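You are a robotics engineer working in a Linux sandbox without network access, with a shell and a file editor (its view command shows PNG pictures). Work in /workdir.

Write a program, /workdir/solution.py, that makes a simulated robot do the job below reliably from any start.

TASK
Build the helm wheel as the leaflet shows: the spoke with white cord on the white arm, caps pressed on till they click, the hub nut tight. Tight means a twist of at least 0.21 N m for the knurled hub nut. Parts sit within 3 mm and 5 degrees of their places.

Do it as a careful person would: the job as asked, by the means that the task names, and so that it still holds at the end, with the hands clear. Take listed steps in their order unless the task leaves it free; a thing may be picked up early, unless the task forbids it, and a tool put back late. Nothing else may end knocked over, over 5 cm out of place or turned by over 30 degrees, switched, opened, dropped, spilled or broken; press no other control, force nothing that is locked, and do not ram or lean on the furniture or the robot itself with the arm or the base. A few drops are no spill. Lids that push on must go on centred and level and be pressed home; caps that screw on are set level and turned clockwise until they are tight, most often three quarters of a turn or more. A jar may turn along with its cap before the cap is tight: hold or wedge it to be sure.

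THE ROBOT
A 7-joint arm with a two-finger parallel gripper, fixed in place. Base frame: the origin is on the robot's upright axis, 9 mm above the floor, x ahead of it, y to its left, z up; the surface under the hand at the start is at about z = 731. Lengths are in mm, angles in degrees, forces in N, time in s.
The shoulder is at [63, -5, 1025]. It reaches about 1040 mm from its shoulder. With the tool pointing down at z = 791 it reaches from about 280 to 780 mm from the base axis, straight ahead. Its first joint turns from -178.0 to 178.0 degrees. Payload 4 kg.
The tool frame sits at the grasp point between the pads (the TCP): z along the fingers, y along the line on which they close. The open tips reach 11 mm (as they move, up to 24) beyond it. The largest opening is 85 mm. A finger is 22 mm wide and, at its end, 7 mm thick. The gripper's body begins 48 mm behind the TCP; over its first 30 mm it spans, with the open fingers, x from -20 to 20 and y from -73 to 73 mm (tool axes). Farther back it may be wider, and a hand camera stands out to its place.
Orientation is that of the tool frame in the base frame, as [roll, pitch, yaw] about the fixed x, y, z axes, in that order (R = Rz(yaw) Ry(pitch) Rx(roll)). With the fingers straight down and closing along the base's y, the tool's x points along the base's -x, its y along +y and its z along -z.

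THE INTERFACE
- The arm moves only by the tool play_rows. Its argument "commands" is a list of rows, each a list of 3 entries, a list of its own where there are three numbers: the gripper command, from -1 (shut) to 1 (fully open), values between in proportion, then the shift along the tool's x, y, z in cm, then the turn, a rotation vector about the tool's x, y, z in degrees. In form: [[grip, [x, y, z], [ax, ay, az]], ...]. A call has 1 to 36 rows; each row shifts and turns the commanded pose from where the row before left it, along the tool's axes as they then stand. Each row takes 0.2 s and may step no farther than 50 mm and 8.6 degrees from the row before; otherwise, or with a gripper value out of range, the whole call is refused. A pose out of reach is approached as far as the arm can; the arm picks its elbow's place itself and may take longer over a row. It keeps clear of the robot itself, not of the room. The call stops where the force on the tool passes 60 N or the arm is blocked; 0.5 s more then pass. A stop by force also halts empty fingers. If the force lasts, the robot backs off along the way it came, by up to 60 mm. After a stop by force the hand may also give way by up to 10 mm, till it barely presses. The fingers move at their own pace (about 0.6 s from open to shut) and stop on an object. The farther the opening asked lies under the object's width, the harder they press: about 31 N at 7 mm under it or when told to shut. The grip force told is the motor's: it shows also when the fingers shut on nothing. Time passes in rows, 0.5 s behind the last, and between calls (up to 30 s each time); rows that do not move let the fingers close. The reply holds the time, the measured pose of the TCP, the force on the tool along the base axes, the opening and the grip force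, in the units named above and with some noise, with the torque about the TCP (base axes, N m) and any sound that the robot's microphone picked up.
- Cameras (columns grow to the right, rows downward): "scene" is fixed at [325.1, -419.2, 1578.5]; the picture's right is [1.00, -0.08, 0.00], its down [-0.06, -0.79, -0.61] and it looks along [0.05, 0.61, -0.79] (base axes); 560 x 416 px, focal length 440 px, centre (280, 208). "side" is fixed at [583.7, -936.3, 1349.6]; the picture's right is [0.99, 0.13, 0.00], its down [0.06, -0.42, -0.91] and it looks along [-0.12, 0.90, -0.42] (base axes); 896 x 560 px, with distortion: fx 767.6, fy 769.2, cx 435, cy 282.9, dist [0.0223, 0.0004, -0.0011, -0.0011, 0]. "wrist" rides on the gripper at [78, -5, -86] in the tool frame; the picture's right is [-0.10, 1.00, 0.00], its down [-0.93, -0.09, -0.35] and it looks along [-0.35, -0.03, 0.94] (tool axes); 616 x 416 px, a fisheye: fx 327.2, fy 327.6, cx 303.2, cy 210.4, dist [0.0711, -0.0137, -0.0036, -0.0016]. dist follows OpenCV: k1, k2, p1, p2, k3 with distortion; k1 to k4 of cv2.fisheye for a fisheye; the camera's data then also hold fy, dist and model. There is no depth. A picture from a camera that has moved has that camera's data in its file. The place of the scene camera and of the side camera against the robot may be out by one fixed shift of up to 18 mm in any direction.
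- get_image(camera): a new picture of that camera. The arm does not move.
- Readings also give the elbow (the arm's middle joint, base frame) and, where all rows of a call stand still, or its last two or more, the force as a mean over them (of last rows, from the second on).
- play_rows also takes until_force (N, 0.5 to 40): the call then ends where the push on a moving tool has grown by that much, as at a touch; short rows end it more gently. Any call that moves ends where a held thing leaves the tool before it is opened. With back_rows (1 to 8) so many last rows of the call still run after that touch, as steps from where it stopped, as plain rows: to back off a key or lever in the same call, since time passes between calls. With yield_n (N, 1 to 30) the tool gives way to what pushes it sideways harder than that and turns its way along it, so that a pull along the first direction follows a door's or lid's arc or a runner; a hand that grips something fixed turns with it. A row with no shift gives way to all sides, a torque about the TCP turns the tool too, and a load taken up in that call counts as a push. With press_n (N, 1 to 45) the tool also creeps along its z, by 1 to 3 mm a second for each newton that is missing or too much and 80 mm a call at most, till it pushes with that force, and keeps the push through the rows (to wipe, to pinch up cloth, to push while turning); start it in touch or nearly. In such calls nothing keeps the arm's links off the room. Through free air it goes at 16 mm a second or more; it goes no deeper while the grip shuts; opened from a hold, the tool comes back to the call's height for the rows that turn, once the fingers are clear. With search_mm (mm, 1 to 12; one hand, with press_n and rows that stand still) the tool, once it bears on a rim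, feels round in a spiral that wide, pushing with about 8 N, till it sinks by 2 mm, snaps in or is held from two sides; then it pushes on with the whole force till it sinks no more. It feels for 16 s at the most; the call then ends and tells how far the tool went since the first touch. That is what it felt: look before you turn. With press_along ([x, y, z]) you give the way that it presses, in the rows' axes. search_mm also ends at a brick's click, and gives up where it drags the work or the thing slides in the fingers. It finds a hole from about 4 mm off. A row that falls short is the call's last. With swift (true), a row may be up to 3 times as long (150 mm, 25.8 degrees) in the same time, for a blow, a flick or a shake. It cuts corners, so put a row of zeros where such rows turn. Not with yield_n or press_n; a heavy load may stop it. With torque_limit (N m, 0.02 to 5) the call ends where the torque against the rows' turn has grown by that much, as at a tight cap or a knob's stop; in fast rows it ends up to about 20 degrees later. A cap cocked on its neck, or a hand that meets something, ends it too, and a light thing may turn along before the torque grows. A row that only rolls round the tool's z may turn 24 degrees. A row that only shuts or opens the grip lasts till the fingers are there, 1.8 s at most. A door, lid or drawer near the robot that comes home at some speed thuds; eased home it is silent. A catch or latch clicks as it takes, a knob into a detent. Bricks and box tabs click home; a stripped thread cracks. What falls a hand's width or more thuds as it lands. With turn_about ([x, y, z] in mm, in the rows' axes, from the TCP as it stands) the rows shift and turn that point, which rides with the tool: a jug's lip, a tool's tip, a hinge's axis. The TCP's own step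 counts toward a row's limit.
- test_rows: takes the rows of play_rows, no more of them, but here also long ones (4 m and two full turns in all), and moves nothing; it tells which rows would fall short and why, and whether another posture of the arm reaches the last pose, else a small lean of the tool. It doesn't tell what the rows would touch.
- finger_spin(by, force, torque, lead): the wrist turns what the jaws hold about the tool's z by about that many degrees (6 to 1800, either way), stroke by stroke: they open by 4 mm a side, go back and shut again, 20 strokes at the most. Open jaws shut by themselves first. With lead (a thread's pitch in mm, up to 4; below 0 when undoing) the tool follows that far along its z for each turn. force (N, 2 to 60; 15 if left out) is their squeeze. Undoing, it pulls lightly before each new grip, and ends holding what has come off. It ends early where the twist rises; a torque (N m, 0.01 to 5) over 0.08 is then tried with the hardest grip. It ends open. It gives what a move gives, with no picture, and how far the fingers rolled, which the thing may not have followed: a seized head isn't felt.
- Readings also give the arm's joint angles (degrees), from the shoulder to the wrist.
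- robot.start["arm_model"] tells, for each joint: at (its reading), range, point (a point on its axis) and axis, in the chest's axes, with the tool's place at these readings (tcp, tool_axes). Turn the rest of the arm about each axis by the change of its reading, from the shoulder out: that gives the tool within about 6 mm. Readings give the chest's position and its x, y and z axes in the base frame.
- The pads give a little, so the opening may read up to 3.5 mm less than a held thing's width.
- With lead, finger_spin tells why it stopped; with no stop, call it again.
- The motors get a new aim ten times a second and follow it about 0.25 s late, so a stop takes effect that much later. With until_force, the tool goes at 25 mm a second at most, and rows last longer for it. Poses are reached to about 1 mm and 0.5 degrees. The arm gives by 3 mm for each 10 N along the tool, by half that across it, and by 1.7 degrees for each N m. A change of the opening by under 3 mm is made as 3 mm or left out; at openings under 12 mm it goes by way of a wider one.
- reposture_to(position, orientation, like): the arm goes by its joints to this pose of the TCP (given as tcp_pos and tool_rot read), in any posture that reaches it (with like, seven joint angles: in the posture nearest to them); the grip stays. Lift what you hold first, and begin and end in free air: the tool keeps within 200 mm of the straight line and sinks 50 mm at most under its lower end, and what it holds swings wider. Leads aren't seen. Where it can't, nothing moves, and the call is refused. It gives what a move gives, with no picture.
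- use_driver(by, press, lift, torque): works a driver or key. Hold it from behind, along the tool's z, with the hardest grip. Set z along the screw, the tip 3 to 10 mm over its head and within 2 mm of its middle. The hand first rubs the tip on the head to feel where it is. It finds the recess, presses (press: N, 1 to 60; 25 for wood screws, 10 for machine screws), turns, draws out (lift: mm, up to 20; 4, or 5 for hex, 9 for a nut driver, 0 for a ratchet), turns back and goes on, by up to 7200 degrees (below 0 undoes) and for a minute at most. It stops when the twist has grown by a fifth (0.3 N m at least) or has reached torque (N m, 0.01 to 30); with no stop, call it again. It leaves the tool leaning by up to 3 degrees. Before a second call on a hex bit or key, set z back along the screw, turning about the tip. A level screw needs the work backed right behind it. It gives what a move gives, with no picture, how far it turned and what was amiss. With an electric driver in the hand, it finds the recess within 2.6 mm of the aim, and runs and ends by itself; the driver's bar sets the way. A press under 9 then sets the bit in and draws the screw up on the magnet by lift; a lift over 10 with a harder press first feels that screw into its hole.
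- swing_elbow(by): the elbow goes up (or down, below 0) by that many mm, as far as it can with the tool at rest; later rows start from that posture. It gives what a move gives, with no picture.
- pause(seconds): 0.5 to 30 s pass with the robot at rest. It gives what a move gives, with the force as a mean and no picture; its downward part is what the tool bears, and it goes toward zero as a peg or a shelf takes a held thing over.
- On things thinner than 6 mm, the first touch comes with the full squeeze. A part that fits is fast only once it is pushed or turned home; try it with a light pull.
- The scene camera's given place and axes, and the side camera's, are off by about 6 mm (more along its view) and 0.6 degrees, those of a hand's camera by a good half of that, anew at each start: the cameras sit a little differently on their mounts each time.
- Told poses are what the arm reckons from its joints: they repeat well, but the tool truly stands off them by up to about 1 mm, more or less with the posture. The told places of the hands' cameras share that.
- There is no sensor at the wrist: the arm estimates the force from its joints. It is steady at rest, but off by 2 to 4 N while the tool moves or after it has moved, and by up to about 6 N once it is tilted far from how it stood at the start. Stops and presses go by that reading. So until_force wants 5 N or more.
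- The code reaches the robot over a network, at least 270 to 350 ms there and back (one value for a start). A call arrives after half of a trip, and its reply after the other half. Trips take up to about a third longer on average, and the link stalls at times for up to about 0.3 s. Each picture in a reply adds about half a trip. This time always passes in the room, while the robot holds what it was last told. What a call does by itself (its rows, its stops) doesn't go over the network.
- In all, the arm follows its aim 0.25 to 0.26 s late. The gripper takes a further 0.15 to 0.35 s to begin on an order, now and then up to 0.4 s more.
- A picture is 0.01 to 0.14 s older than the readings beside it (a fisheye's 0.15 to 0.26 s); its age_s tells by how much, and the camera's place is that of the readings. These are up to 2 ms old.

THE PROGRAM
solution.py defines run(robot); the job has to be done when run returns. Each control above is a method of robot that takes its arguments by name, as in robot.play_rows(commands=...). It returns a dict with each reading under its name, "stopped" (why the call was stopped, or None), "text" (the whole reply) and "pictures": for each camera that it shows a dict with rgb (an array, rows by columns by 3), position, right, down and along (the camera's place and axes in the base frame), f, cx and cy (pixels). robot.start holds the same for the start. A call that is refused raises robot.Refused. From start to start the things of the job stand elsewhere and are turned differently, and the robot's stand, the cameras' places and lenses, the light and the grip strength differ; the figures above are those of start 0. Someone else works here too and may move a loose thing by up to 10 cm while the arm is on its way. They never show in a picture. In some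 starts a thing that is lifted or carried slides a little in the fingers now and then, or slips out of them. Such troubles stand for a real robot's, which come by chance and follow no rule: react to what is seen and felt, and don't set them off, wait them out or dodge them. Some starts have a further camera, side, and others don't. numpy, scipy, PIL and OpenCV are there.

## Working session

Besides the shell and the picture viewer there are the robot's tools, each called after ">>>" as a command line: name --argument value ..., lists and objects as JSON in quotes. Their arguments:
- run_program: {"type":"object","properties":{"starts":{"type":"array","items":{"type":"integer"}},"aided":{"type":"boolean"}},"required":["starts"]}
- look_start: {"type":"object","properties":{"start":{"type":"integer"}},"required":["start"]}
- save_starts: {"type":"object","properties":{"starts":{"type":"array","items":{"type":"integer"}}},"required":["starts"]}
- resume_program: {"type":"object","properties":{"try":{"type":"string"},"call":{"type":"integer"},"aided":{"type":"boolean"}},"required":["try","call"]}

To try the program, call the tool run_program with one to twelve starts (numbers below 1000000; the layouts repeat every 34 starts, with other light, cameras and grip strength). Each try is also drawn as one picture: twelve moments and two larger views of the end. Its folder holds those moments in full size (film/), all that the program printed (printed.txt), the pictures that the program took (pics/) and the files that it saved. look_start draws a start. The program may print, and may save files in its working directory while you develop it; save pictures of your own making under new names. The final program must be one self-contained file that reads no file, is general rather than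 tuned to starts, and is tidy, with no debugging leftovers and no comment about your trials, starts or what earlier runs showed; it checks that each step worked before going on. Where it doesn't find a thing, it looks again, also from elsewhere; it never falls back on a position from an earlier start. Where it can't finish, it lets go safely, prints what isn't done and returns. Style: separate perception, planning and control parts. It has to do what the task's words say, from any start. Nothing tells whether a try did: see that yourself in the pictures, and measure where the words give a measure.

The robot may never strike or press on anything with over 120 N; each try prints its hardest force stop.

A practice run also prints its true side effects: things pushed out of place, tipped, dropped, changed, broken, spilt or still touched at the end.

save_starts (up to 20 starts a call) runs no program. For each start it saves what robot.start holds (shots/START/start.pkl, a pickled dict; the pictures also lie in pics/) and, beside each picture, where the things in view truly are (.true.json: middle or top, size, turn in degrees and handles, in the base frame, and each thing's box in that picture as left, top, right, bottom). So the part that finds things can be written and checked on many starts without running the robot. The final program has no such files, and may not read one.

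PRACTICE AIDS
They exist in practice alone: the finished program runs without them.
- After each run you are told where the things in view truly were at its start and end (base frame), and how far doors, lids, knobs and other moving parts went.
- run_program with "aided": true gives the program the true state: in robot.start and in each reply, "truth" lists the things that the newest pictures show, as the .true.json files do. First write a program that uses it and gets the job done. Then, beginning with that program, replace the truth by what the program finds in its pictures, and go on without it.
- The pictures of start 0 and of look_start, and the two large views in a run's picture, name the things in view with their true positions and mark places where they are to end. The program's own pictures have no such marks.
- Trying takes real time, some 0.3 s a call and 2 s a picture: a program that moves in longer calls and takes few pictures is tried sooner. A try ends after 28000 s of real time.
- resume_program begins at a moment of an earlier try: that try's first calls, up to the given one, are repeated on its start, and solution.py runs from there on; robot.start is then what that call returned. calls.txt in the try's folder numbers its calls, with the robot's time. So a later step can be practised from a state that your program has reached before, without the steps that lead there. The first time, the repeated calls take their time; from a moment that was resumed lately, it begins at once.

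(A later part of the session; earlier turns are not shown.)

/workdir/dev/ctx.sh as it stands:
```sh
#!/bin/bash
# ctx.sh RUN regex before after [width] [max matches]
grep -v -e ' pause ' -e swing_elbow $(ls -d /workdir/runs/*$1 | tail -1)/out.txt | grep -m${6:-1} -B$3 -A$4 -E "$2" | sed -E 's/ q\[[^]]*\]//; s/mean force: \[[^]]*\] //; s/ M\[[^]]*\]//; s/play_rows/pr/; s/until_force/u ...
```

>>> run_program --starts '[51,52,53,54,57,58,59,60,61,62,63,64]'

```text
start 51: the program ran to its end; ended at 1648 s after 671 calls; force stops 0; side effects: none; picture: runs/018_start51/film.png
truly, at the start (base frame, mm): wheel frame middle [331.0, 443.0, 762.0], turned -31.0 degrees; king spoke middle [1.0, 613.0, 745.0], turned -58.0 degrees; spoke middle [13.0, 517.0, 745.0], turned -54.0 degrees; spoke middle [101.0, 710.0, 745.0], turned -27.0 degrees; spoke middle [74.0, 629.0, 745.0], turned -56.0 degrees; spoke middle [556.0, 134.0, 745.0], turned -56.0 degrees; spoke middle [231.0, 611.0, 745.0], turned 37.0 degrees; rim piece middle [458.0, 52.0, 745.0], turned -20.0 degrees; rim piece middle [315.0, 837.0, 745.0], turned 118.0 degrees; rim piece middle [241.0, 279.0, 745.0], turned -55.0 degrees; rim piece middle [589.0, 185.0, 745.0], turned -65.0 degrees; rim piece middle [595.0, 312.0, 745.0], turned -46.0 degrees; rim piece middle [690.0, 351.0, 745.0], turned 59.0 degrees; hub plate middle [813.0, 262.0, 743.0], turned -86.0 degrees; pin cap middle [705.0, 153.0, 742.0], turned -68.0 degrees; pin cap middle [675.0, -2.0, 742.0], turned -36.0 degrees
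truly, at the end (base frame, mm): wheel frame middle [330.0, 445.0, 762.0], turned -31.0 degrees; king spoke middle [425.0, 388.0, 749.0], turned -31.0 degrees; spoke middle [233.0, 390.0, 749.0], turned -151.0 degrees; spoke middle [331.0, 556.0, 749.0], turned 89.0 degrees; spoke middle [234.0, 502.0, 749.0], turned 150.0 degrees; spoke middle [328.0, 334.0, 749.0], turned -91.0 degrees; spoke middle [427.0, 499.0, 749.0], turned 29.0 degrees; rim piece middle [213.0, 446.0, 749.0], turned 89.0 degrees; rim piece middle [273.0, 546.0, 749.0], turned 30.0 degrees; rim piece middle [386.0, 343.0, 749.0], turned -151.0 degrees; rim piece middle [389.0, 545.0, 749.0], turned -31.0 degrees; rim piece middle [446.0, 443.0, 749.0], turned -90.0 degrees; rim piece middle [270.0, 345.0, 749.0], turned 149.0 degrees; hub plate middle [330.0, 445.0, 767.0], turned -44.0 degrees; pin cap middle [226.0, 507.0, 766.0], turned -83.0 degrees; pin cap middle [328.0, 324.0, 766.0], turned 23.0 degrees
12: the held thing left the tool; th
the rim does not lie as it did
10: the held thing left the tool; th
21: the held thing left the tool; th
the wheel is built

start 52: the program ran to its end; ended at 1454 s after 575 calls; force stops 0; side effects: none; picture: runs/018_start52/film.png
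truly, at the start (base frame, mm): wheel frame middle [474.0, 82.0, 763.0], turned 103.0 degrees; king spoke middle [414.0, 497.0, 746.0], turned -85.0 degrees; spoke middle [284.0, 424.0, 746.0], turned 85.0 degrees; spoke middle [327.0, 422.0, 746.0], turned -99.0 degrees; spoke middle [382.0, 408.0, 746.0], turned -86.0 degrees; spoke middle [423.0, -242.0, 746.0], turned -102.0 degrees; spoke middle [648.0, -224.0, 746.0], turned -180.0 degrees; rim piece middle [473.0, -384.0, 746.0], turned 106.0 degrees; rim piece middle [305.0, -248.0, 746.0], turned 100.0 degrees; rim piece middle [489.0, 385.0, 746.0], turned 125.0 degrees; rim piece middle [553.0, -375.0, 746.0], turned 95.0 degrees; rim piece middle [611.0, 454.0, 746.0], turned -80.0 degrees; rim piece middle [691.0, -369.0, 746.0], turned -75.0 degrees; hub plate middle [356.0, -446.0, 744.0], turned -179.0 degrees; pin cap middle [273.0, -43.0, 743.0], turned 30.0 degrees; pin cap middle [387.0, -167.0, 743.0], turned 33.0 degrees
truly, at the end (base frame, mm): wheel frame middle [474.0, 82.0, 763.0], turned 103.0 degrees; king spoke middle [449.0, 191.0, 750.0], turned 103.0 degrees; spoke middle [499.0, -26.0, 750.0], turned -77.0 degrees; spoke middle [555.0, 158.0, 750.0], turned 43.0 degrees; spoke middle [367.0, 115.0, 750.0], turned 163.0 degrees; spoke middle [580.0, 49.0, 750.0], turned -17.0 degrees; spoke middle [392.0, 7.0, 750.0], turned -137.0 degrees; rim piece middle [440.0, -29.0, 750.0], turned 163.0 degrees; rim piece middle [361.0, 57.0, 750.0], turned 103.0 degrees; rim piece middle [394.0, 168.0, 750.0], turned 43.0 degrees; rim piece middle [553.0, -3.0, 750.0], turned -137.0 degrees; rim piece middle [587.0, 108.0, 750.0], turned -77.0 degrees; rim piece middle [508.0, 194.0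, 750.0], turned -17.0 degrees; hub plate middle [474.0, 83.0, 768.0], turned -107.0 degrees; pin cap middle [447.0, 200.0, 767.0], turned -2.0 degrees; pin cap middle [385.0, 0.0, 767.0], turned 76.0 degrees
the fingers missed the rim
the wheel is built

start 53: the program ran to its end; ended at 1472 s after 593 calls; force stops 0; side effects: none; picture: runs/018_start53/film.png
truly, at the start (base frame, mm): wheel frame middle [443.0, -37.0, 760.0], turned -92.0 degrees; king spoke middle [357.0, 370.0, 742.0], turned 94.0 degrees; spoke middle [539.0, -407.0, 742.0], turned -69.0 degrees; spoke middle [404.0, 243.0, 742.0], turned 89.0 degrees; spoke middle [512.0, 139.0, 742.0], turned -168.0 degrees; spoke middle [646.0, 343.0, 742.0], turned -58.0 degrees; spoke middle [490.0, 330.0, 742.0], turned -81.0 degrees; rim piece middle [269.0, -209.0, 742.0], turned -90.0 degrees; rim piece middle [369.0, -309.0, 742.0], turned -109.0 degrees; rim piece middle [452.0, -309.0, 742.0], turned -77.0 degrees; rim piece middle [344.0, 149.0, 742.0], turned -62.0 degrees; rim piece middle [725.0, -320.0, 742.0], turned 74.0 degrees; rim piece middle [638.0, -200.0, 742.0], turned 98.0 degrees; hub plate middle [340.0, -473.0, 740.0], turned -13.0 degrees; pin cap middle [262.0, -464.0, 740.0], turned -99.0 degrees; pin cap middle [295.0, -314.0, 740.0], turned -147.0 degrees
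truly, at the end (base frame, mm): wheel frame middle [463.0, -43.0, 760.0], turned -91.0 degrees; king spoke middle [460.0, -154.0, 746.0], turned -92.0 degrees; spoke middle [558.0, -101.0, 746.0], turned -31.0 degrees; spoke middle [561.0, 11.0, 746.0], turned 28.0 degrees; spoke middle [368.0, 16.0, 746.0], turned 149.0 degrees; spoke middle [466.0, 69.0, 746.0], turned 88.0 degrees; spoke middle [365.0, -96.0, 746.0], turned -151.0 degrees; rim piece middle [407.0, 60.0, 746.0], turned 29.0 degrees; rim piece middle [402.0, -141.0, 746.0], turned 149.0 degrees; rim piece middle [580.0, -46.0, 746.0], turned -92.0 degrees; rim piece middle [524.0, 57.0, 746.0], turned -32.0 degrees; rim piece middle [347.0, -40.0, 746.0], turned 89.0 degrees; rim piece middle [518.0, -145.0, 746.0], turned -151.0 degrees; hub plate middle [464.0, -43.0, 764.0], turned 45.0 degrees; pin cap middle [569.0, 15.0, 764.0], turned -160.0 degrees; pin cap middle [360.0, 21.0, 764.0], turned -89.0 degrees
the wheel is built

start 54: the program ran to its end; ended at 2175 s after 960 calls; force stops 0; side effects: none; picture: runs/018_start54/film.png
truly, at the start (base frame, mm): wheel frame middle [358.0, 383.0, 772.0], turned -28.0 degrees; king spoke middle [781.0, 121.0, 755.0], turned -70.0 degrees; spoke middle [134.0, 359.0, 755.0], turned -33.0 degrees; spoke middle [240.0, 492.0, 755.0], turned -142.0 degrees; spoke middle [-4.0, 527.0, 755.0], turned 140.0 degrees; spoke middle [87.0, 630.0, 755.0], turned 131.0 degrees; spoke middle [526.0, 118.0, 755.0], turned 112.0 degrees; rim piece middle [484.0, 66.0, 755.0], turned -55.0 degrees; rim piece middle [296.0, 649.0, 755.0], turned 127.0 degrees; rim piece middle [337.0, 705.0, 755.0], turned 136.0 degrees;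 rim piece middle [795.0, 353.0, 755.0], turned -75.0 degrees; rim piece middle [629.0, 181.0, 755.0], turned -178.0 degrees; rim piece middle [601.0, 318.0, 755.0], turned -135.0 degrees; hub plate middle [589.0, -17.0, 753.0], turned -83.0 degrees; pin cap middle [728.0, 272.0, 752.0], turned -125.0 degrees; pin cap middle [542.0, 222.0, 752.0], turned -84.0 degrees
truly, at the end (base frame, mm): wheel frame middle [358.0, 383.0, 772.0], turned -27.0 degrees; king spoke middle [457.0, 332.0, 759.0], turned -27.0 degrees; spoke middle [264.0, 324.0, 759.0], turned -148.0 degrees; spoke middle [363.0, 272.0, 759.0], turned -87.0 degrees; spoke middle [452.0, 443.0, 759.0], turned 33.0 degrees; spoke middle [259.0, 434.0, 759.0], turned 153.0 degrees; spoke middle [353.0, 494.0, 759.0], turned 93.0 degrees; rim piece middle [241.0, 377.0, 759.0], turned 93.0 degrees; rim piece middle [296.0, 482.0, 759.0], turned 32.0 degrees; rim piece middle [411.0, 486.0, 759.0], turned -27.0 degrees; rim piece middle [304.0, 280.0, 759.0], turned 152.0 degrees; rim piece middle [475.0, 388.0, 759.0], turned -87.0 degrees; rim piece middle [420.0, 284.0, 759.0], turned -148.0 degrees; hub plate middle [359.0, 383.0, 777.0], turned -21.0 degrees; pin cap middle [353.0, 504.0, 777.0], turned 162.0 degrees; pin cap middle [460.0, 448.0, 777.0], turned 125.0 degrees
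the wheel is built

start 57: the program ran to its end; ended at 1739 s after 694 calls; force stops 0; side effects: none; picture: runs/018_start57/film.png
truly, at the start (base frame, mm): wheel frame middle [356.0, 351.0, 762.0], turned -101.0 degrees; king spoke middle [19.0, 589.0, 745.0], turned -49.0 degrees; spoke middle [-32.0, 545.0, 745.0], turned -61.0 degrees; spoke middle [94.0, 678.0, 745.0], turned 131.0 degrees; spoke middle [36.0, 635.0, 745.0], turned -49.0 degrees; spoke middle [109.0, 452.0, 745.0], turned -140.0 degrees; spoke middle [153.0, 777.0, 745.0], turned -16.0 degrees; rim piece middle [422.0, 51.0, 745.0], turned -57.0 degrees; rim piece middle [471.0, 105.0, 745.0], turned -31.0 degrees; rim piece middle [520.0, 150.0, 745.0], turned -36.0 degrees; rim piece middle [548.0, 217.0, 745.0], turned -53.0 degrees; rim piece middle [611.0, 270.0, 745.0], turned -52.0 degrees; rim piece middle [667.0, 351.0, 745.0], turned -178.0 degrees; hub plate middle [785.0, 184.0, 743.0], turned 51.0 degrees; pin cap middle [541.0, -49.0, 742.0], turned -161.0 degrees; pin cap middle [572.0, 57.0, 742.0], turned 131.0 degrees
truly, at the end (base frame, mm): wheel frame middle [355.0, 351.0, 762.0], turned -102.0 degrees; king spoke middle [333.0, 242.0, 749.0], turned -102.0 degrees; spoke middle [272.0, 425.0, 749.0], turned 138.0 degrees; spoke middle [438.0, 278.0, 749.0], turned -41.0 degrees; spoke middle [461.0, 386.0, 749.0], turned 19.0 degrees; spoke middle [250.0, 316.0, 749.0], turned -161.0 degrees; spoke middle [378.0, 460.0, 749.0], turned 78.0 degrees; rim piece middle [242.0, 375.0, 749.0], turned 78.0 degrees; rim piece middle [318.0, 461.0, 749.0], turned 18.0 degrees; rim piece middle [278.0, 263.0, 749.0], turned 138.0 degrees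; rim piece middle [392.0, 240.0, 749.0], turned -162.0 degrees; rim piece middle [432.0, 438.0, 749.0], turned -41.0 degrees; rim piece middle [470.0, 328.0, 749.0], turned -101.0 degrees; hub plate middle [356.0, 352.0, 767.0], turned 85.0 degrees; pin cap middle [446.0, 271.0, 766.0], turned -53.0 degrees; pin cap middle [380.0, 469.0, 766.0], turned 62.0 degrees
the rim does not lie as it did
12: the held thing left the tool; th
7: the held thing left the tool; the
5: the held thing left the tool; the
the wheel is built

start 58: the program ran to its end; ended at 1507 s after 584 calls; force stops 0; side effects: none; picture: runs/018_start58/film.png
truly, at the start (base frame, mm): wheel frame middle [231.0, 396.0, 775.0], turned -157.0 degrees; king spoke middle [71.0, 705.0, 758.0], turned -52.0 degrees; spoke middle [-56.0, 604.0, 758.0], turned -29.0 degrees; spoke middle [577.0, 392.0, 758.0], turned -33.0 degrees; spoke middle [447.0, 539.0, 758.0], turned -62.0 degrees; spoke middle [110.0, 738.0, 758.0], turned -49.0 degrees; spoke middle [148.0, 772.0, 758.0], turned -43.0 degrees; rim piece middle [396.0, 161.0, 758.0], turned 39.0 degrees; rim piece middle [431.0, 290.0, 758.0], turned -145.0 degrees; rim piece middle [479.0, 119.0, 758.0], turned -146.0 degrees; rim piece middle [508.0, 237.0, 758.0], turned -61.0 degrees; rim piece middle [273.0, 757.0, 758.0], turned -23.0 degrees; rim piece middle [14.0, 657.0, 758.0], turned -57.0 degrees; hub plate middle [651.0, 117.0, 756.0], turned 118.0 degrees; pin cap middle [528.0, 287.0, 755.0], turned -53.0 degrees; pin cap middle [526.0, 28.0, 755.0], turned 117.0 degrees
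truly, at the end (base frame, mm): wheel frame middle [230.0, 397.0, 775.0], turned -157.0 degrees; king spoke middle [128.0, 353.0, 762.0], turned -157.0 degrees; spoke middle [142.0, 464.0, 762.0], turned 143.0 degrees; spoke middle [216.0, 286.0, 762.0], turned -97.0 degrees; spoke middle [333.0, 440.0, 762.0], turned 23.0 degrees; spoke middle [244.0, 507.0, 762.0], turned 83.0 degrees; spoke middle [319.0, 329.0, 762.0], turned -37.0 degrees; rim piece middle [160.0, 304.0, 762.0], turned 143.0 degrees; rim piece middle [346.0, 382.0, 762.0], turned -97.0 degrees; rim piece middle [275.0, 289.0, 762.0], turned -158.0 degrees; rim piece middle [185.0, 504.0, 762.0], turned 22.0 degrees; rim piece middle [300.0, 490.0, 762.0], turned -38.0 degrees; rim piece middle [114.0, 411.0, 762.0], turned 83.0 degrees; hub plate middle [230.0, 397.0, 780.0], turned 157.0 degrees; pin cap middle [134.0, 470.0, 779.0], turned -89.0 degrees; pin cap middle [327.0, 323.0, 779.0], turned -131.0 degrees
28: the held thing left the tool; th
the wheel is built

start 59: the program ran to its end; ended at 1368 s after 523 calls; force stops 0; side effects: none; picture: runs/018_start59/film.png
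truly, at the start (base frame, mm): wheel frame middle [407.0, 320.0, 757.0], turned -51.0 degrees; king spoke middle [109.0, 549.0, 740.0], turned -46.0 degrees; spoke middle [59.0, 492.0, 740.0], turned -58.0 degrees; spoke middle [736.0, 324.0, 740.0], turned 113.0 degrees; spoke middle [189.0, 558.0, 740.0], turned -36.0 degrees; spoke middle [695.0, -76.0, 740.0], turned 169.0 degrees; spoke middle [363.0, 510.0, 740.0], turned 29.0 degrees; rim piece middle [551.0, -19.0, 740.0], turned 109.0 degrees; rim piece middle [588.0, 54.0, 740.0], turned -37.0 degrees; rim piece middle [790.0, 57.0, 740.0], turned -41.0 degrees; rim piece middle [654.0, 157.0, 740.0], turned -41.0 degrees; rim piece middle [422.0, 705.0, 740.0], turned -104.0 degrees; rim piece middle [243.0, 590.0, 740.0], turned 146.0 degrees; hub plate middle [835.0, 125.0, 738.0], turned 138.0 degrees; pin cap middle [428.0, 76.0, 737.0], turned 135.0 degrees; pin cap middle [748.0, 35.0, 737.0], turned -132.0 degrees
truly, at the end (base frame, mm): wheel frame middle [407.0, 319.0, 757.0], turned -51.0 degrees; king spoke middle [476.0, 232.0, 744.0], turned -51.0 degrees; spoke middle [296.0, 301.0, 744.0], turned -171.0 degrees; spoke middle [337.0, 405.0, 744.0], turned 129.0 degrees; spoke middle [516.0, 335.0, 744.0], turned 9.0 degrees; spoke middle [366.0, 215.0, 744.0], turned -111.0 degrees; spoke middle [447.0, 422.0, 744.0], turned 69.0 degrees; rim piece middle [424.0, 204.0, 744.0], turned -171.0 degrees; rim piece middle [316.0, 245.0, 744.0], turned 129.0 degrees; rim piece middle [389.0, 434.0, 744.0], turned 9.0 degrees; rim piece middle [515.0, 276.0, 744.0], turned -111.0 degrees; rim piece middle [498.0, 391.0, 744.0], turned -51.0 degrees; rim piece middle [298.0, 360.0, 744.0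], turned 69.0 degrees; hub plate middle [407.0, 319.0, 762.0], turned 162.0 degrees; pin cap middle [331.0, 413.0, 761.0], turned 99.0 degrees; pin cap middle [526.0, 337.0, 761.0], turned 27.0 degrees
the wheel is built

start 60: the program ran to its end; ended at 1355 s after 516 calls; force stops 0; side effects: none; picture: runs/018_start60/film.png
truly, at the start (base frame, mm): wheel frame middle [346.0, 427.0, 772.0], turned 54.0 degrees; king spoke middle [531.0, 152.0, 755.0], turned -51.0 degrees; spoke middle [728.0, 299.0, 755.0], turned -91.0 degrees; spoke middle [57.0, 520.0, 755.0], turned -43.0 degrees; spoke middle [224.0, 827.0, 755.0], turned -38.0 degrees; spoke middle [128.0, 657.0, 755.0], turned -26.0 degrees; spoke middle [170.0, 735.0, 755.0], turned -65.0 degrees; rim piece middle [418.0, 61.0, 755.0], turned -36.0 degrees; rim piece middle [504.0, 65.0, 755.0], turned -39.0 degrees; rim piece middle [86.0, 567.0, 755.0], turned 146.0 degrees; rim piece middle [733.0, 97.0, 755.0], turned -150.0 degrees; rim piece middle [569.0, 218.0, 755.0], turned 125.0 degrees; rim piece middle [8.0, 460.0, 755.0], turned -61.0 degrees; hub plate middle [665.0, -40.0, 753.0], turned 76.0 degrees; pin cap middle [298.0, 180.0, 752.0], turned -123.0 degrees; pin cap middle [479.0, -19.0, 752.0], turned 71.0 degrees
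truly, at the end (base frame, mm): wheel frame middle [347.0, 426.0, 772.0], turned 54.0 degrees; king spoke middle [413.0, 516.0, 759.0], turned 54.0 degrees; spoke middle [392.0, 325.0, 759.0], turned -66.0 degrees; spoke middle [281.0, 336.0, 759.0], turned -126.0 degrees; spoke middle [301.0, 528.0, 759.0], turned 114.0 degrees; spoke middle [236.0, 438.0, 759.0], turned 174.0 degrees; spoke middle [457.0, 415.0, 759.0], turned -6.0 degrees; rim piece middle [240.0, 379.0, 759.0], turned 114.0 degrees; rim piece middle [359.0, 542.0, 759.0], turned -5.0 degrees; rim piece middle [253.0, 495.0, 759.0], turned 54.0 degrees; rim piece middle [441.0, 358.0, 759.0], turned -126.0 degrees; rim piece middle [454.0, 473.0, 759.0], turned -66.0 degrees; rim piece middle [335.0, 311.0, 759.0], turned 174.0 degrees; hub plate middle [348.0, 427.0, 777.0], turned 130.0 degrees; pin cap middle [298.0, 537.0, 776.0], turned 170.0 degrees; pin cap middle [276.0, 328.0, 776.0], turned 125.0 degrees
the wheel is built

start 61: the program ran to its end; ended at 1505 s after 583 calls; force stops 0; side effects: none; picture: runs/018_start61/film.png
truly, at the start (base frame, mm): wheel frame middle [444.0, -92.0, 768.0], turned -106.0 degrees; king spoke middle [737.0, -455.0, 751.0], turned 17.0 degrees; spoke middle [297.0, 40.0, 751.0], turned -95.0 degrees; spoke middle [471.0, 169.0, 751.0], turned 157.0 degrees; spoke middle [524.0, 70.0, 751.0], turned 172.0 degrees; spoke middle [551.0, 286.0, 751.0], turned 78.0 degrees; spoke middle [609.0, 183.0, 751.0], turned -112.0 degrees; rim piece middle [214.0, -426.0, 751.0], turned 80.0 degrees; rim piece middle [292.0, -407.0, 751.0], turned -107.0 degrees; rim piece middle [356.0, -275.0, 751.0], turned -1.0 degrees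; rim piece middle [501.0, -441.0, 751.0], turned -104.0 degrees; rim piece middle [474.0, -323.0, 751.0], turned 11.0 degrees; rim piece middle [337.0, 299.0, 751.0], turned -78.0 degrees; hub plate middle [363.0, -628.0, 749.0], turned -129.0 degrees; pin cap middle [651.0, -530.0, 748.0], turned 46.0 degrees; pin cap middle [381.0, -391.0, 748.0], turned -79.0 degrees
truly, at the end (base frame, mm): wheel frame middle [445.0, -92.0, 768.0], turned -106.0 degrees; king spoke middle [414.0, -199.0, 755.0], turned -106.0 degrees; spoke middle [368.0, -12.0, 755.0], turned 134.0 degrees; spoke middle [337.0, -119.0, 755.0], turned -166.0 degrees; spoke middle [522.0, -172.0, 755.0], turned -46.0 degrees; spoke middle [553.0, -65.0, 755.0], turned 14.0 degrees; spoke middle [476.0, 15.0, 755.0], turned 74.0 degrees; rim piece middle [361.0, -172.0, 755.0], turned 134.0 degrees; rim piece middle [333.0, -60.0, 755.0], turned 74.0 degrees; rim piece middle [557.0, -124.0, 755.0], turned -106.0 degrees; rim piece middle [528.0, -11.0, 755.0], turned -45.0 degrees; rim piece middle [472.0, -205.0, 755.0], turned -166.0 degrees; rim piece middle [416.0, 21.0, 755.0], turned 14.0 degrees; hub plate middle [445.0, -92.0, 773.0], turned -85.0 degrees; pin cap middle [562.0, -63.0, 772.0], turned -45.0 degrees; pin cap middle [478.0, 24.0, 772.0], turned -110.0 degrees
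the wheel is built

start 62: the program ran to its end; ended at 1423 s after 556 calls; force stops 0; side effects: none; picture: runs/018_start62/film.png
truly, at the start (base frame, mm): wheel frame middle [404.0, 363.0, 770.0], turned -169.0 degrees; king spoke middle [538.0, 89.0, 753.0], turned 127.0 degrees; spoke middle [25.0, 568.0, 753.0], turned -62.0 degrees; spoke middle [103.0, 564.0, 753.0], turned -64.0 degrees; spoke middle [161.0, 597.0, 753.0], turned -67.0 degrees; spoke middle [374.0, 734.0, 753.0], turned 115.0 degrees; spoke middle [282.0, 533.0, 753.0], turned 39.0 degrees; rim piece middle [479.0, 52.0, 753.0], turned -47.0 degrees; rim piece middle [210.0, 657.0, 753.0], turned 108.0 degrees; rim piece middle [574.0, 141.0, 753.0], turned -59.0 degrees; rim piece middle [617.0, 194.0, 753.0], turned -56.0 degrees; rim piece middle [694.0, 204.0, 753.0], turned -47.0 degrees; rim piece middle [785.0, 330.0, 753.0], turned 169.0 degrees; hub plate middle [763.0, 112.0, 751.0], turned -45.0 degrees; pin cap middle [675.0, 30.0, 750.0], turned 101.0 degrees; pin cap middle [522.0, -29.0, 750.0], turned 124.0 degrees
truly, at the end (base frame, mm): wheel frame middle [405.0, 363.0, 770.0], turned -169.0 degrees; king spoke middle [296.0, 341.0, 757.0], turned -169.0 degrees; spoke middle [514.0, 385.0, 757.0], turned 11.0 degrees; spoke middle [478.0, 280.0, 757.0], turned -49.0 degrees; spoke middle [369.0, 258.0, 757.0], turned -109.0 degrees; spoke middle [332.0, 447.0, 757.0], turned 132.0 degrees; spoke middle [440.0, 469.0, 757.0], turned 71.0 degrees; rim piece middle [515.0, 326.0, 757.0], turned -108.0 degrees; rim piece middle [294.0, 400.0, 757.0], turned 71.0 degrees; rim piece middle [318.0, 286.0, 757.0], turned 131.0 degrees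; rim piece middle [381.0, 478.0, 757.0], turned 11.0 degrees; rim piece middle [427.0, 249.0, 757.0], turned -168.0 degrees; rim piece middle [493.0, 440.0, 757.0], turned -49.0 degrees; hub plate middle [405.0, 363.0, 775.0], turned -19.0 degrees; pin cap middle [366.0, 249.0, 775.0], turned 157.0 degrees; pin cap middle [444.0, 478.0, 775.0], turned 45.0 degrees
2: the held thing left the tool; the
the wheel is built

start 63: the program ran to its end; ended at 1514 s after 593 calls; force stops 0; side effects: none; picture: runs/018_start63/film.png
truly, at the start (base frame, mm): wheel frame middle [404.0, 16.0, 771.0], turned 81.0 degrees; king spoke middle [625.0, 414.0, 754.0], turned -110.0 degrees; spoke middle [804.0, -201.0, 754.0], turned -25.0 degrees; spoke middle [277.0, 310.0, 754.0], turned -94.0 degrees; spoke middle [647.0, -178.0, 754.0], turned 95.0 degrees; spoke middle [520.0, -283.0, 754.0], turned -63.0 degrees; spoke middle [552.0, 263.0, 754.0], turned 171.0 degrees; rim piece middle [366.0, -276.0, 754.0], turned -70.0 degrees; rim piece middle [425.0, 429.0, 754.0], turned 117.0 degrees; rim piece middle [376.0, -493.0, 754.0], turned -89.0 degrees; rim piece middle [510.0, 416.0, 754.0], turned 100.0 degrees; rim piece middle [649.0, 34.0, 754.0], turned 103.0 degrees; rim piece middle [303.0, 456.0, 754.0], turned 105.0 degrees; hub plate middle [709.0, -356.0, 752.0], turned -64.0 degrees; pin cap middle [610.0, -455.0, 751.0], turned -59.0 degrees; pin cap middle [438.0, -340.0, 751.0], turned 118.0 degrees
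truly, at the end (base frame, mm): wheel frame middle [442.0, 40.0, 771.0], turned 79.0 degrees; king spoke middle [464.0, 148.0, 758.0], turned 79.0 degrees; spoke middle [548.0, 76.0, 758.0], turned 19.0 degrees; spoke middle [526.0, -33.0, 758.0], turned -41.0 degrees; spoke middle [421.0, -70.0, 758.0], turned -101.0 degrees; spoke middle [358.0, 113.0, 758.0], turned 139.0 degrees; spoke middle [337.0, 3.0, 758.0], turned -161.0 degrees; rim piece middle [480.0, -70.0, 758.0], turned -161.0 degrees; rim piece middle [557.0, 17.0, 758.0], turned -101.0 degrees; rim piece middle [329.0, 62.0, 758.0], turned 79.0 degrees; rim piece middle [404.0, 150.0, 758.0], turned 19.0 degrees; rim piece middle [366.0, -48.0, 758.0], turned 139.0 degrees; rim piece middle [519.0, 128.0, 758.0], turned -41.0 degrees; hub plate middle [443.0, 40.0, 776.0], turned -15.0 degrees; pin cap middle [557.0, 79.0, 775.0], turned -145.0 degrees; pin cap middle [466.0, 158.0, 775.0], turned 92.0 degrees
the spoke does not lie as it did
the wheel is built

start 64: the program ran to its end; ended at 1393 s after 541 calls; force stops 0; side effects: none; picture: runs/018_start64/film.png
truly, at the start (base frame, mm): wheel frame middle [485.0, 171.0, 758.0], turned 132.0 degrees; king spoke middle [366.0, 514.0, 741.0], turned -78.0 degrees; spoke middle [562.0, 473.0, 741.0], turned -94.0 degrees; spoke middle [678.0, 435.0, 741.0], turned -89.0 degrees; spoke middle [504.0, 474.0, 741.0], turned -92.0 degrees; spoke middle [649.0, -395.0, 741.0], turned 168.0 degrees; spoke middle [631.0, 482.0, 741.0], turned -86.0 degrees; rim piece middle [420.0, -133.0, 741.0], turned -104.0 degrees; rim piece middle [445.0, 526.0, 741.0], turned -70.0 degrees; rim piece middle [534.0, -159.0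, 741.0], turned -31.0 degrees; rim piece middle [646.0, -103.0, 741.0], turned 109.0 degrees; rim piece middle [764.0, -209.0, 741.0], turned 72.0 degrees; rim piece middle [732.0, 7.0, 741.0], turned 131.0 degrees; hub plate middle [829.0, -346.0, 739.0], turned -145.0 degrees; pin cap middle [541.0, -35.0, 738.0], turned -97.0 degrees; pin cap middle [421.0, -36.0, 738.0], turned 46.0 degrees
truly, at the end (base frame, mm): wheel frame middle [485.0, 171.0, 758.0], turned 132.0 degrees; king spoke middle [411.0, 253.0, 745.0], turned 132.0 degrees; spoke middle [519.0, 276.0, 745.0], turned 72.0 degrees; spoke middle [594.0, 194.0, 745.0], turned 12.0 degrees; spoke middle [376.0, 148.0, 745.0], turned -168.0 degrees; spoke middle [451.0, 65.0, 745.0], turned -108.0 degrees; spoke middle [559.0, 88.0, 745.0], turned -48.0 degrees; rim piece middle [375.0, 207.0, 745.0], turned 72.0 degrees; rim piece middle [461.0, 285.0, 745.0], turned 12.0 degrees; rim piece middle [399.0, 93.0, 745.0], turned 132.0 degrees; rim piece middle [596.0, 134.0, 745.0], turned -108.0 degrees; rim piece middle [572.0, 248.0, 745.0], turned -48.0 degrees; rim piece middle [509.0, 57.0, 745.0], turned -168.0 degrees; hub plate middle [485.0, 171.0, 763.0], turned -43.0 degrees; pin cap middle [566.0, 81.0, 763.0], turned 4.0 degrees; pin cap middle [523.0, 286.0, 763.0], turned -107.0 degrees
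the rim does not lie as it did
the wheel is built
```

```bash
cd /workdir; cat > dev/chk.sh <<'E'
#!/bin/bash
for d in /workdir/runs/$1_*; do f=$d/out.txt; echo "$(basename $d) snaps $(grep -c -E '^#.*(snap|click)' $f) torque $(grep finger_spin $f | tail -1 | grep -o 'torque=[0-9.]*') $(grep finger_spin $f | tail -1 | grep -c 'torque asked') nut $(grep 'height hub nut' $f | tail -1 | awk '{print $NF}') search $(grep -c '== search' $f) looks $(grep -c '== look_around' $f) down $(grep -c '== set_down' $f) lower $(grep -c '== lower_into' $f) press $(grep -c '== press_cap' $f) $(tail -1 $f | cut -c1-10)"; done
E
chmod +x dev/chk.sh; dev/chk.sh 018; grep -E '^== (pick|set_down|search|look_around|shift)|traces|loose' runs/018_start54/out.txt | cut -c1-130 | head -70
```

```text
018_start51 snaps 6 torque torque=0.42 1 nut 0.8 search 0 looks 6 down 2 lower 22 press 6 END 2698s 
018_start52 snaps 6 torque torque=0.42 1 nut 0.6 search 0 looks 2 down 1 lower 20 press 6 END 2293s 
018_start53 snaps 6 torque torque=0.42 1 nut 1.1 search 0 looks 3 down 2 lower 20 press 6 END 2332s 
018_start54 snaps 6 torque torque=0.42 0 nut 0.9 search 0 looks 17 down 17 lower 21 press 6 END 3033s 
018_start57 snaps 6 torque torque=0.42 1 nut -0.3 search 0 looks 7 down 3 lower 20 press 6 END 2611s 
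018_start58 snaps 6 torque torque=0.42 1 nut 0.2 search 0 looks 2 down 1 lower 20 press 6 END 2451s 
018_start59 snaps 6 torque torque=0.42 1 nut 1.2 search 0 looks 0 down 0 lower 20 press 6 END 2466s 
018_start60 snaps 6 torque torque=0.42 1 nut 1.2 search 0 looks 0 down 0 lower 20 press 6 END 2393s 
018_start61 snaps 6 torque torque=0.42 0 nut 0.8 search 0 looks 2 down 2 lower 20 press 6 END 2487s 
018_start62 snaps 6 torque torque=0.42 0 nut 0.4 search 0 looks 1 down 0 lower 21 press 6 END 2403s 
018_start63 snaps 6 torque torque=0.42 1 nut 1.3 search 0 looks 3 down 1 lower 20 press 6 END 2447s 
018_start64 snaps 6 torque torque=0.42 1 nut 1.5 search 0 looks 1 down 0 lower 20 press 6 END 2283s 
   loose 20 plate@590,-17/0 s0.96 rim@605,315/-135 s0.99 rim@488,69/-55 s0.97 rim@801,355/-75 s0.98 rim@335,702/136 s0.92 rim@630,
== pick grasp(spoke*@785,113/-71 s0.89 -> king spoke cost=32 open=36 polar=[731.   9. 773. 100.   0.  -7.]) (232s)
== pick grasp(spoke@142,354/-33 s0.92 -> spoke 4 cost=6 open=34 polar=[364.  77. 774.  70.   0.   0.]) (295s)
== pick grasp(spoke@524,127/112 s0.91 -> spoke 2 cost=11 open=34 polar=[481.  15. 774. -84.  -0.   0.]) (345s)
== pick grasp(spoke@-11,534/140 s0.95 -> spoke 1 cost=13 open=34 polar=[ 539.   98.  774. -138.   -0.   -0.]) (403s)
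== pick grasp(cap@364,191/0 s0.97 -> None cost=72 open=30 polar=[359.  32. 772.  -2.  -0.  -0.]) (484s)
== set_down (503s)
== look_around [496.58 171.1  745.91] (516s)
   loose 16 plate@590,-17/0 s0.96 rim@605,315/-135 s0.99 rim@801,355/-75 s0.98 rim@335,702/136 s0.92 rim@630,177/-178 s0.93 rim@29
== pick grasp(spoke@233,487/-142 s0.94 -> spoke 5 cost=8 open=31 polar=[517.  70. 774. -32.   0.   0.]) (541s)
== pick grasp(spoke@82,638/131 s0.93 -> spoke 3 cost=10 open=34 polar=[ 639.   88.  774. -137.   -0.    0.]) (606s)
== pick grasp(rim@605,315/-135 s0.99 -> rim piece 6 cost=7 open=44 polar=[629.  30. 773.  14.   0.   0.]) (667s)
== pick grasp(rim@630,177/-178 s0.93 -> rim piece 1 cost=10 open=44 polar=[596.  17. 773. -16.  -0.   0.]) (707s)
== pick grasp(rim@293,647/127 s0.92 -> rim piece 3 cost=11 open=44 polar=[688.  70. 773.  56.   0.  -0.]) (750s)
== pick grasp(rim@488,69/-55 s0.90 -> rim piece 4 cost=11 open=44 polar=[433.   9. 773. -64.   0.   0.]) (792s)
== pick grasp(rim@335,702/136 s0.92 -> rim piece 2 cost=42 open=46 polar=[752.  69. 774.  68.   8.  -7.]) (842s)
== pick grasp(rim@801,355/-75 s0.98 -> rim piece 5 cost=106 open=53 polar=[815.  26. 777.  70.  24. -14.]) (902s)
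== pick grasp(cap@425,179/-0 s0.88 -> cap 6 cost=6 open=30 polar=[407.  26. 772.   4.   0.   0.]) (1011s)
== pick grasp(cap@496,171/0 s0.84 -> cap 1 cost=9 open=30 polar=[469.  21. 772.  -6.  -0.  -0.]) (1089s)
== pick grasp(cap@518,245/0 s0.80 -> cap 5 cost=8 open=30 polar=[519.  28. 772. -73.  -0.   0.]) (1176s)
== pick grasp(cap@728,273/0 s0.98 -> cap 3 cost=15 open=30 polar=[721.  22. 774.  -7.   8.  -0.]) (1254s)
== pick grasp(cap!90@549,224/-85 s0.82 -> None cost=21 open=30 polar=[534.  25. 774.   5.  16.  -0.]) (1339s)
== set_down (1348s)
== look_around [540.43 202.46 757.22] (1362s)
   loose 4 plate@590,-17/0 s0.96 nut@856,225/0 s0.87 cap@698,384/0 s0.98 cap!127@542,201/-116 s0.95
== pick grasp(cap@698,384/0 s0.98 -> cap 4 cost=28 open=24 polar=[743.  31. 774.  59.  16.  -0.]) (1381s)
== pick grasp(cap!127@542,201/-116 s0.95 -> None cost=44 open=30 polar=[530.  23. 772.  41. -40.  -0.]) (1459s)
== set_down (1470s)
== look_around [551.95 209.62 759.59] (1491s)
   loose 3 plate@590,-17/0 s0.96 nut@856,225/0 s0.87 cap@552,206/-0 s0.78
== pick grasp(cap@552,206/-0 s0.78 -> cap 2 cost=12 open=30 polar=[533.  23. 772.   7.   0.  -0.]) (1511s)
== pick grasp(plate@590,-17/0 s0.96 -> hub plate cost=8 open=43 polar=[531.  -2. 776.   2.   0.   0.]) (1588s)
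== pick grasp(nut@856,225/0 s0.87 -> None cost=98 open=46 polar=[825.  16. 774.  -1.  24.   0.]) (1630s)
== set_down (1641s)
== look_around [748.54 171.1  745.91] (1655s)
   loose 1 nut@750,171/-0 s0.83
== pick grasp(nut@750,171/-0 s0.83 -> None cost=83 open=46 polar=[710.  14. 773.   1.   8.   0.]) (1671s)
== set_down (1680s)
== look_around [748.54 171.1  745.91] (1691s)
   loose 1 nut@751,171/-0 s0.81
== pick grasp(nut@751,171/-0 s0.81 -> None cost=83 open=46 polar=[711.  14. 773.   1.   8.  -0.]) (1706s)
== set_down (1715s)
== look_around [748.54 171.1  745.91] (1726s)
   loose 1 nut@750,172/0 s0.80
== pick grasp(nut@750,172/0 s0.80 -> None cost=84 open=46 polar=[710.  14. 773.   1.   8.   0.]) (1742s)
== set_down (1750s)
== look_around [748.54 171.1  745.91] (1761s)
   loose 1 nut@750,172/0 s0.82
== pick grasp(nut@750,172/0 s0.82 -> None cost=83 open=46 polar=[710.  14. 773.   1.   8.   0.]) (1778s)
== set_down (1787s)
== look_around [748.54 171.1  745.91] (1798s)
   loose 1 nut@750,172/-0 s0.78
== pick grasp(nut@750,172/-0 s0.78 -> None cost=84 open=46 polar=[710.  14. 773.   1.   8.   0.]) (1815s)
== set_down (1823s)
== look_around [748.54 171.1  745.91] (1835s)
   loose 1 nut@750,172/-0 s0.82
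== pick grasp(nut@750,172/-0 s0.82 -> None cost=83 open=46 polar=[710.  14. 773.   1.   8.   0.]) (1851s)
== set_down (1860s)
== look_around [748.54 171.1  745.91] (1872s)
   loose 1 nut@750,172/-0 s0.80
== pick grasp(nut@750,172/-0 s0.80 -> None cost=84 open=46 polar=[710.  14. 773.   1.   8.   0.]) (1888s)
== set_down (1897s)
== look_around [748.54 171.1  745.91] (1908s)
   loose 1 nut@750,171/0 s0.79
== pick grasp(nut@750,171/0 s0.79 -> None cost=84 open=46 polar=[710.  14. 773.   1.   8.   0.]) (1924s)
== set_down (1932s)
== look_around [748.54 171.1  745.91] (1943s)
   loose 1 nut@750,172/0 s0.84
== pick grasp(nut@750,172/0 s0.84 -> None cost=83 open=46 polar=[711.  14. 773.   1.   8.   0.]) (1958s)
== set_down (1967s)
```

```bash
cd /workdir && dev/ctx.sh 018_start52 'SETBACK in pick' 13 16 200 | grep -v PIC
```

```text
   -> fetch True
== pick grasp(rim@300,-248/100 s0.76 -> rim piece 2 cost=16 open=44 polar=[345. -46. 764. -34.   0.  -0.]) (795s)
#277 pr n=29 g=44 d=[6.9 386.9 6.0] | t647.9 [299.9 -248.6 808.4] [179.9 0.2 -80.4] F[-0.2 0.9 0.7] gap44.0 gf0.1 
   fit rim pic 55 q 0.94 n 190 [-0.86  0.37  0.   -0.    0.    0.01] 0.0s
#280 pr n=2 g=44 d=[0.8 0.4 16.9] | t651.1 [299.7 -249.0 792.0] [179.9 0.2 -80.5] F[-1.4 0.6 0.6] gap44.0 gf0.1 
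#281 pr uf=8.0 n=6 g=44 d=[0.0 -0.1 28.0] | t653.1 [300.2 -248.6 763.7] [179.9 0.2 -80.5] F[0.1 0.1 1.8] gap44.0 gf0.2 
#282 pr n=1 g=0 d=[0.0 0.0 0.0] | t655.2 [300.2 -248.7 763.7] [179.9 0.2 -80.1] F[-1.0 -0.2 1.5] gap0.0 gf25.0 
== let_go (806s)
#283 pr n=2 g=7 d=[0.0 0.0 0.0] | t656.9 [300.2 -248.7 763.7] [179.9 0.2 -80.1] F[-0.9 -0.1 1.6] gap8.1 gf0.1 
#284 pr n=1 g=7 d=[0.0 0.0 0.0] | t657.9 [300.3 -248.7 763.7] [179.9 0.2 -80.1] F[-0.8 0.1 1.6] gap8.1 gf0.1 
#285 pr n=4 g=7 d=[0.0 0.0 -15.0] | t659.6 [300.7 -248.7 778.7] [179.9 0.2 -80.1] F[-1.1 -0.7 0.6] gap8.1 gf0.0 
#286 pr n=3 g=7 d=[0.0 0.0 -35.0] | t661.0 [300.0 -249.0 813.9] [180.0 0.2 -80.1] F[-0.2 0.1 -0.2] gap8.1 gf0.1 
== SETBACK in pick the fingers missed the rim
== SETBACK in fetch the fingers missed the rim
== SETBACK in advance the fingers missed the rim
PRINT setback: the fingers missed the rim
== back_off (811s)
#288 pr n=2 g=7 d=[0.0 0.0 -30.0] | t663.6 [300.0 -248.7 844.2] [180.0 0.2 -80.0] F[-1.1 0.5 1.1] gap8.1 gf0.1 
== look_around [ 299.94 -248.82  788.5 ] (812s)
#289 pr n=15 g=85 d=[-54.1 101.7 -18.5] | t667.4 [184.8 -228.7 861.4] [-179.9 -1.1 -61.6] F[-0.2 -0.3 0.6] gap85.3 gf0.0 
#292 pr n=12 g=85 d=[-4.3 -139.9 -0.1] | t672.6 [284.3 -132.3 861.8] [179.9 -1.0 -30.6] F[-0.7 -0.5 -0.7] gap85.3 gf0.1 
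#295 pr n=12 g=85 d=[128.7 29.8 15.4] | t677.7 [377.0 -228.0 861.4] [-179.8 -13.7 -35.5] F[-0.9 0.5 0.6] gap85.3 gf0.1 
#298 pr n=12 g=85 d=[-2.7 140.0 -0.7] | t682.8 [276.7 -325.3 861.4] [-179.8 -14.2 -56.2] F[-0.4 0.0 0.6] gap85.3 gf0.1 
   loose 11 plate@357,-445/0 s0.96 rim@615,455/-80 s0.97 rim@696,-367/-75 s0.93 cap@658,-276/0 s0.96 cap@273,-42/0 s0.94 cap@284,-103/0 s0.87 nut@500,-200/0 s0.71 cap@429,-127/0 s0.85 rim@343,-199/101
== pick grasp(rim@343,-199/101 s0.94 -> rim piece 2 cost=13 open=44 polar=[346. -35. 764. -44.   0.   0.]) (835s)
```

```bash
cd /workdir && ls && wc -l src/* && cat build.sh
```

```text
build.sh
data
dev
old
pics
runs
shots
solution.py
src
start0
tmp
   355 src/a_shapes.py
   210 src/b1_view.py
   153 src/b2_survey.py
   303 src/b3_close.py
   567 src/c_planning.py
   141 src/d_control.py
   437 src/e_task.py
  2166 total
#!/bin/bash
# ./build.sh -> final ; ./build.sh dev [extra.py] -> with logging shim
cd /workdir
if [ "$1" = dev ]; then cat src/*.py $2 dev/shim.py > solution.py; else cat src/*.py > solution.py; fi
python3 -c "import ast;ast.parse(open('/workdir/solution.py').read())" && wc -l solution.py
```

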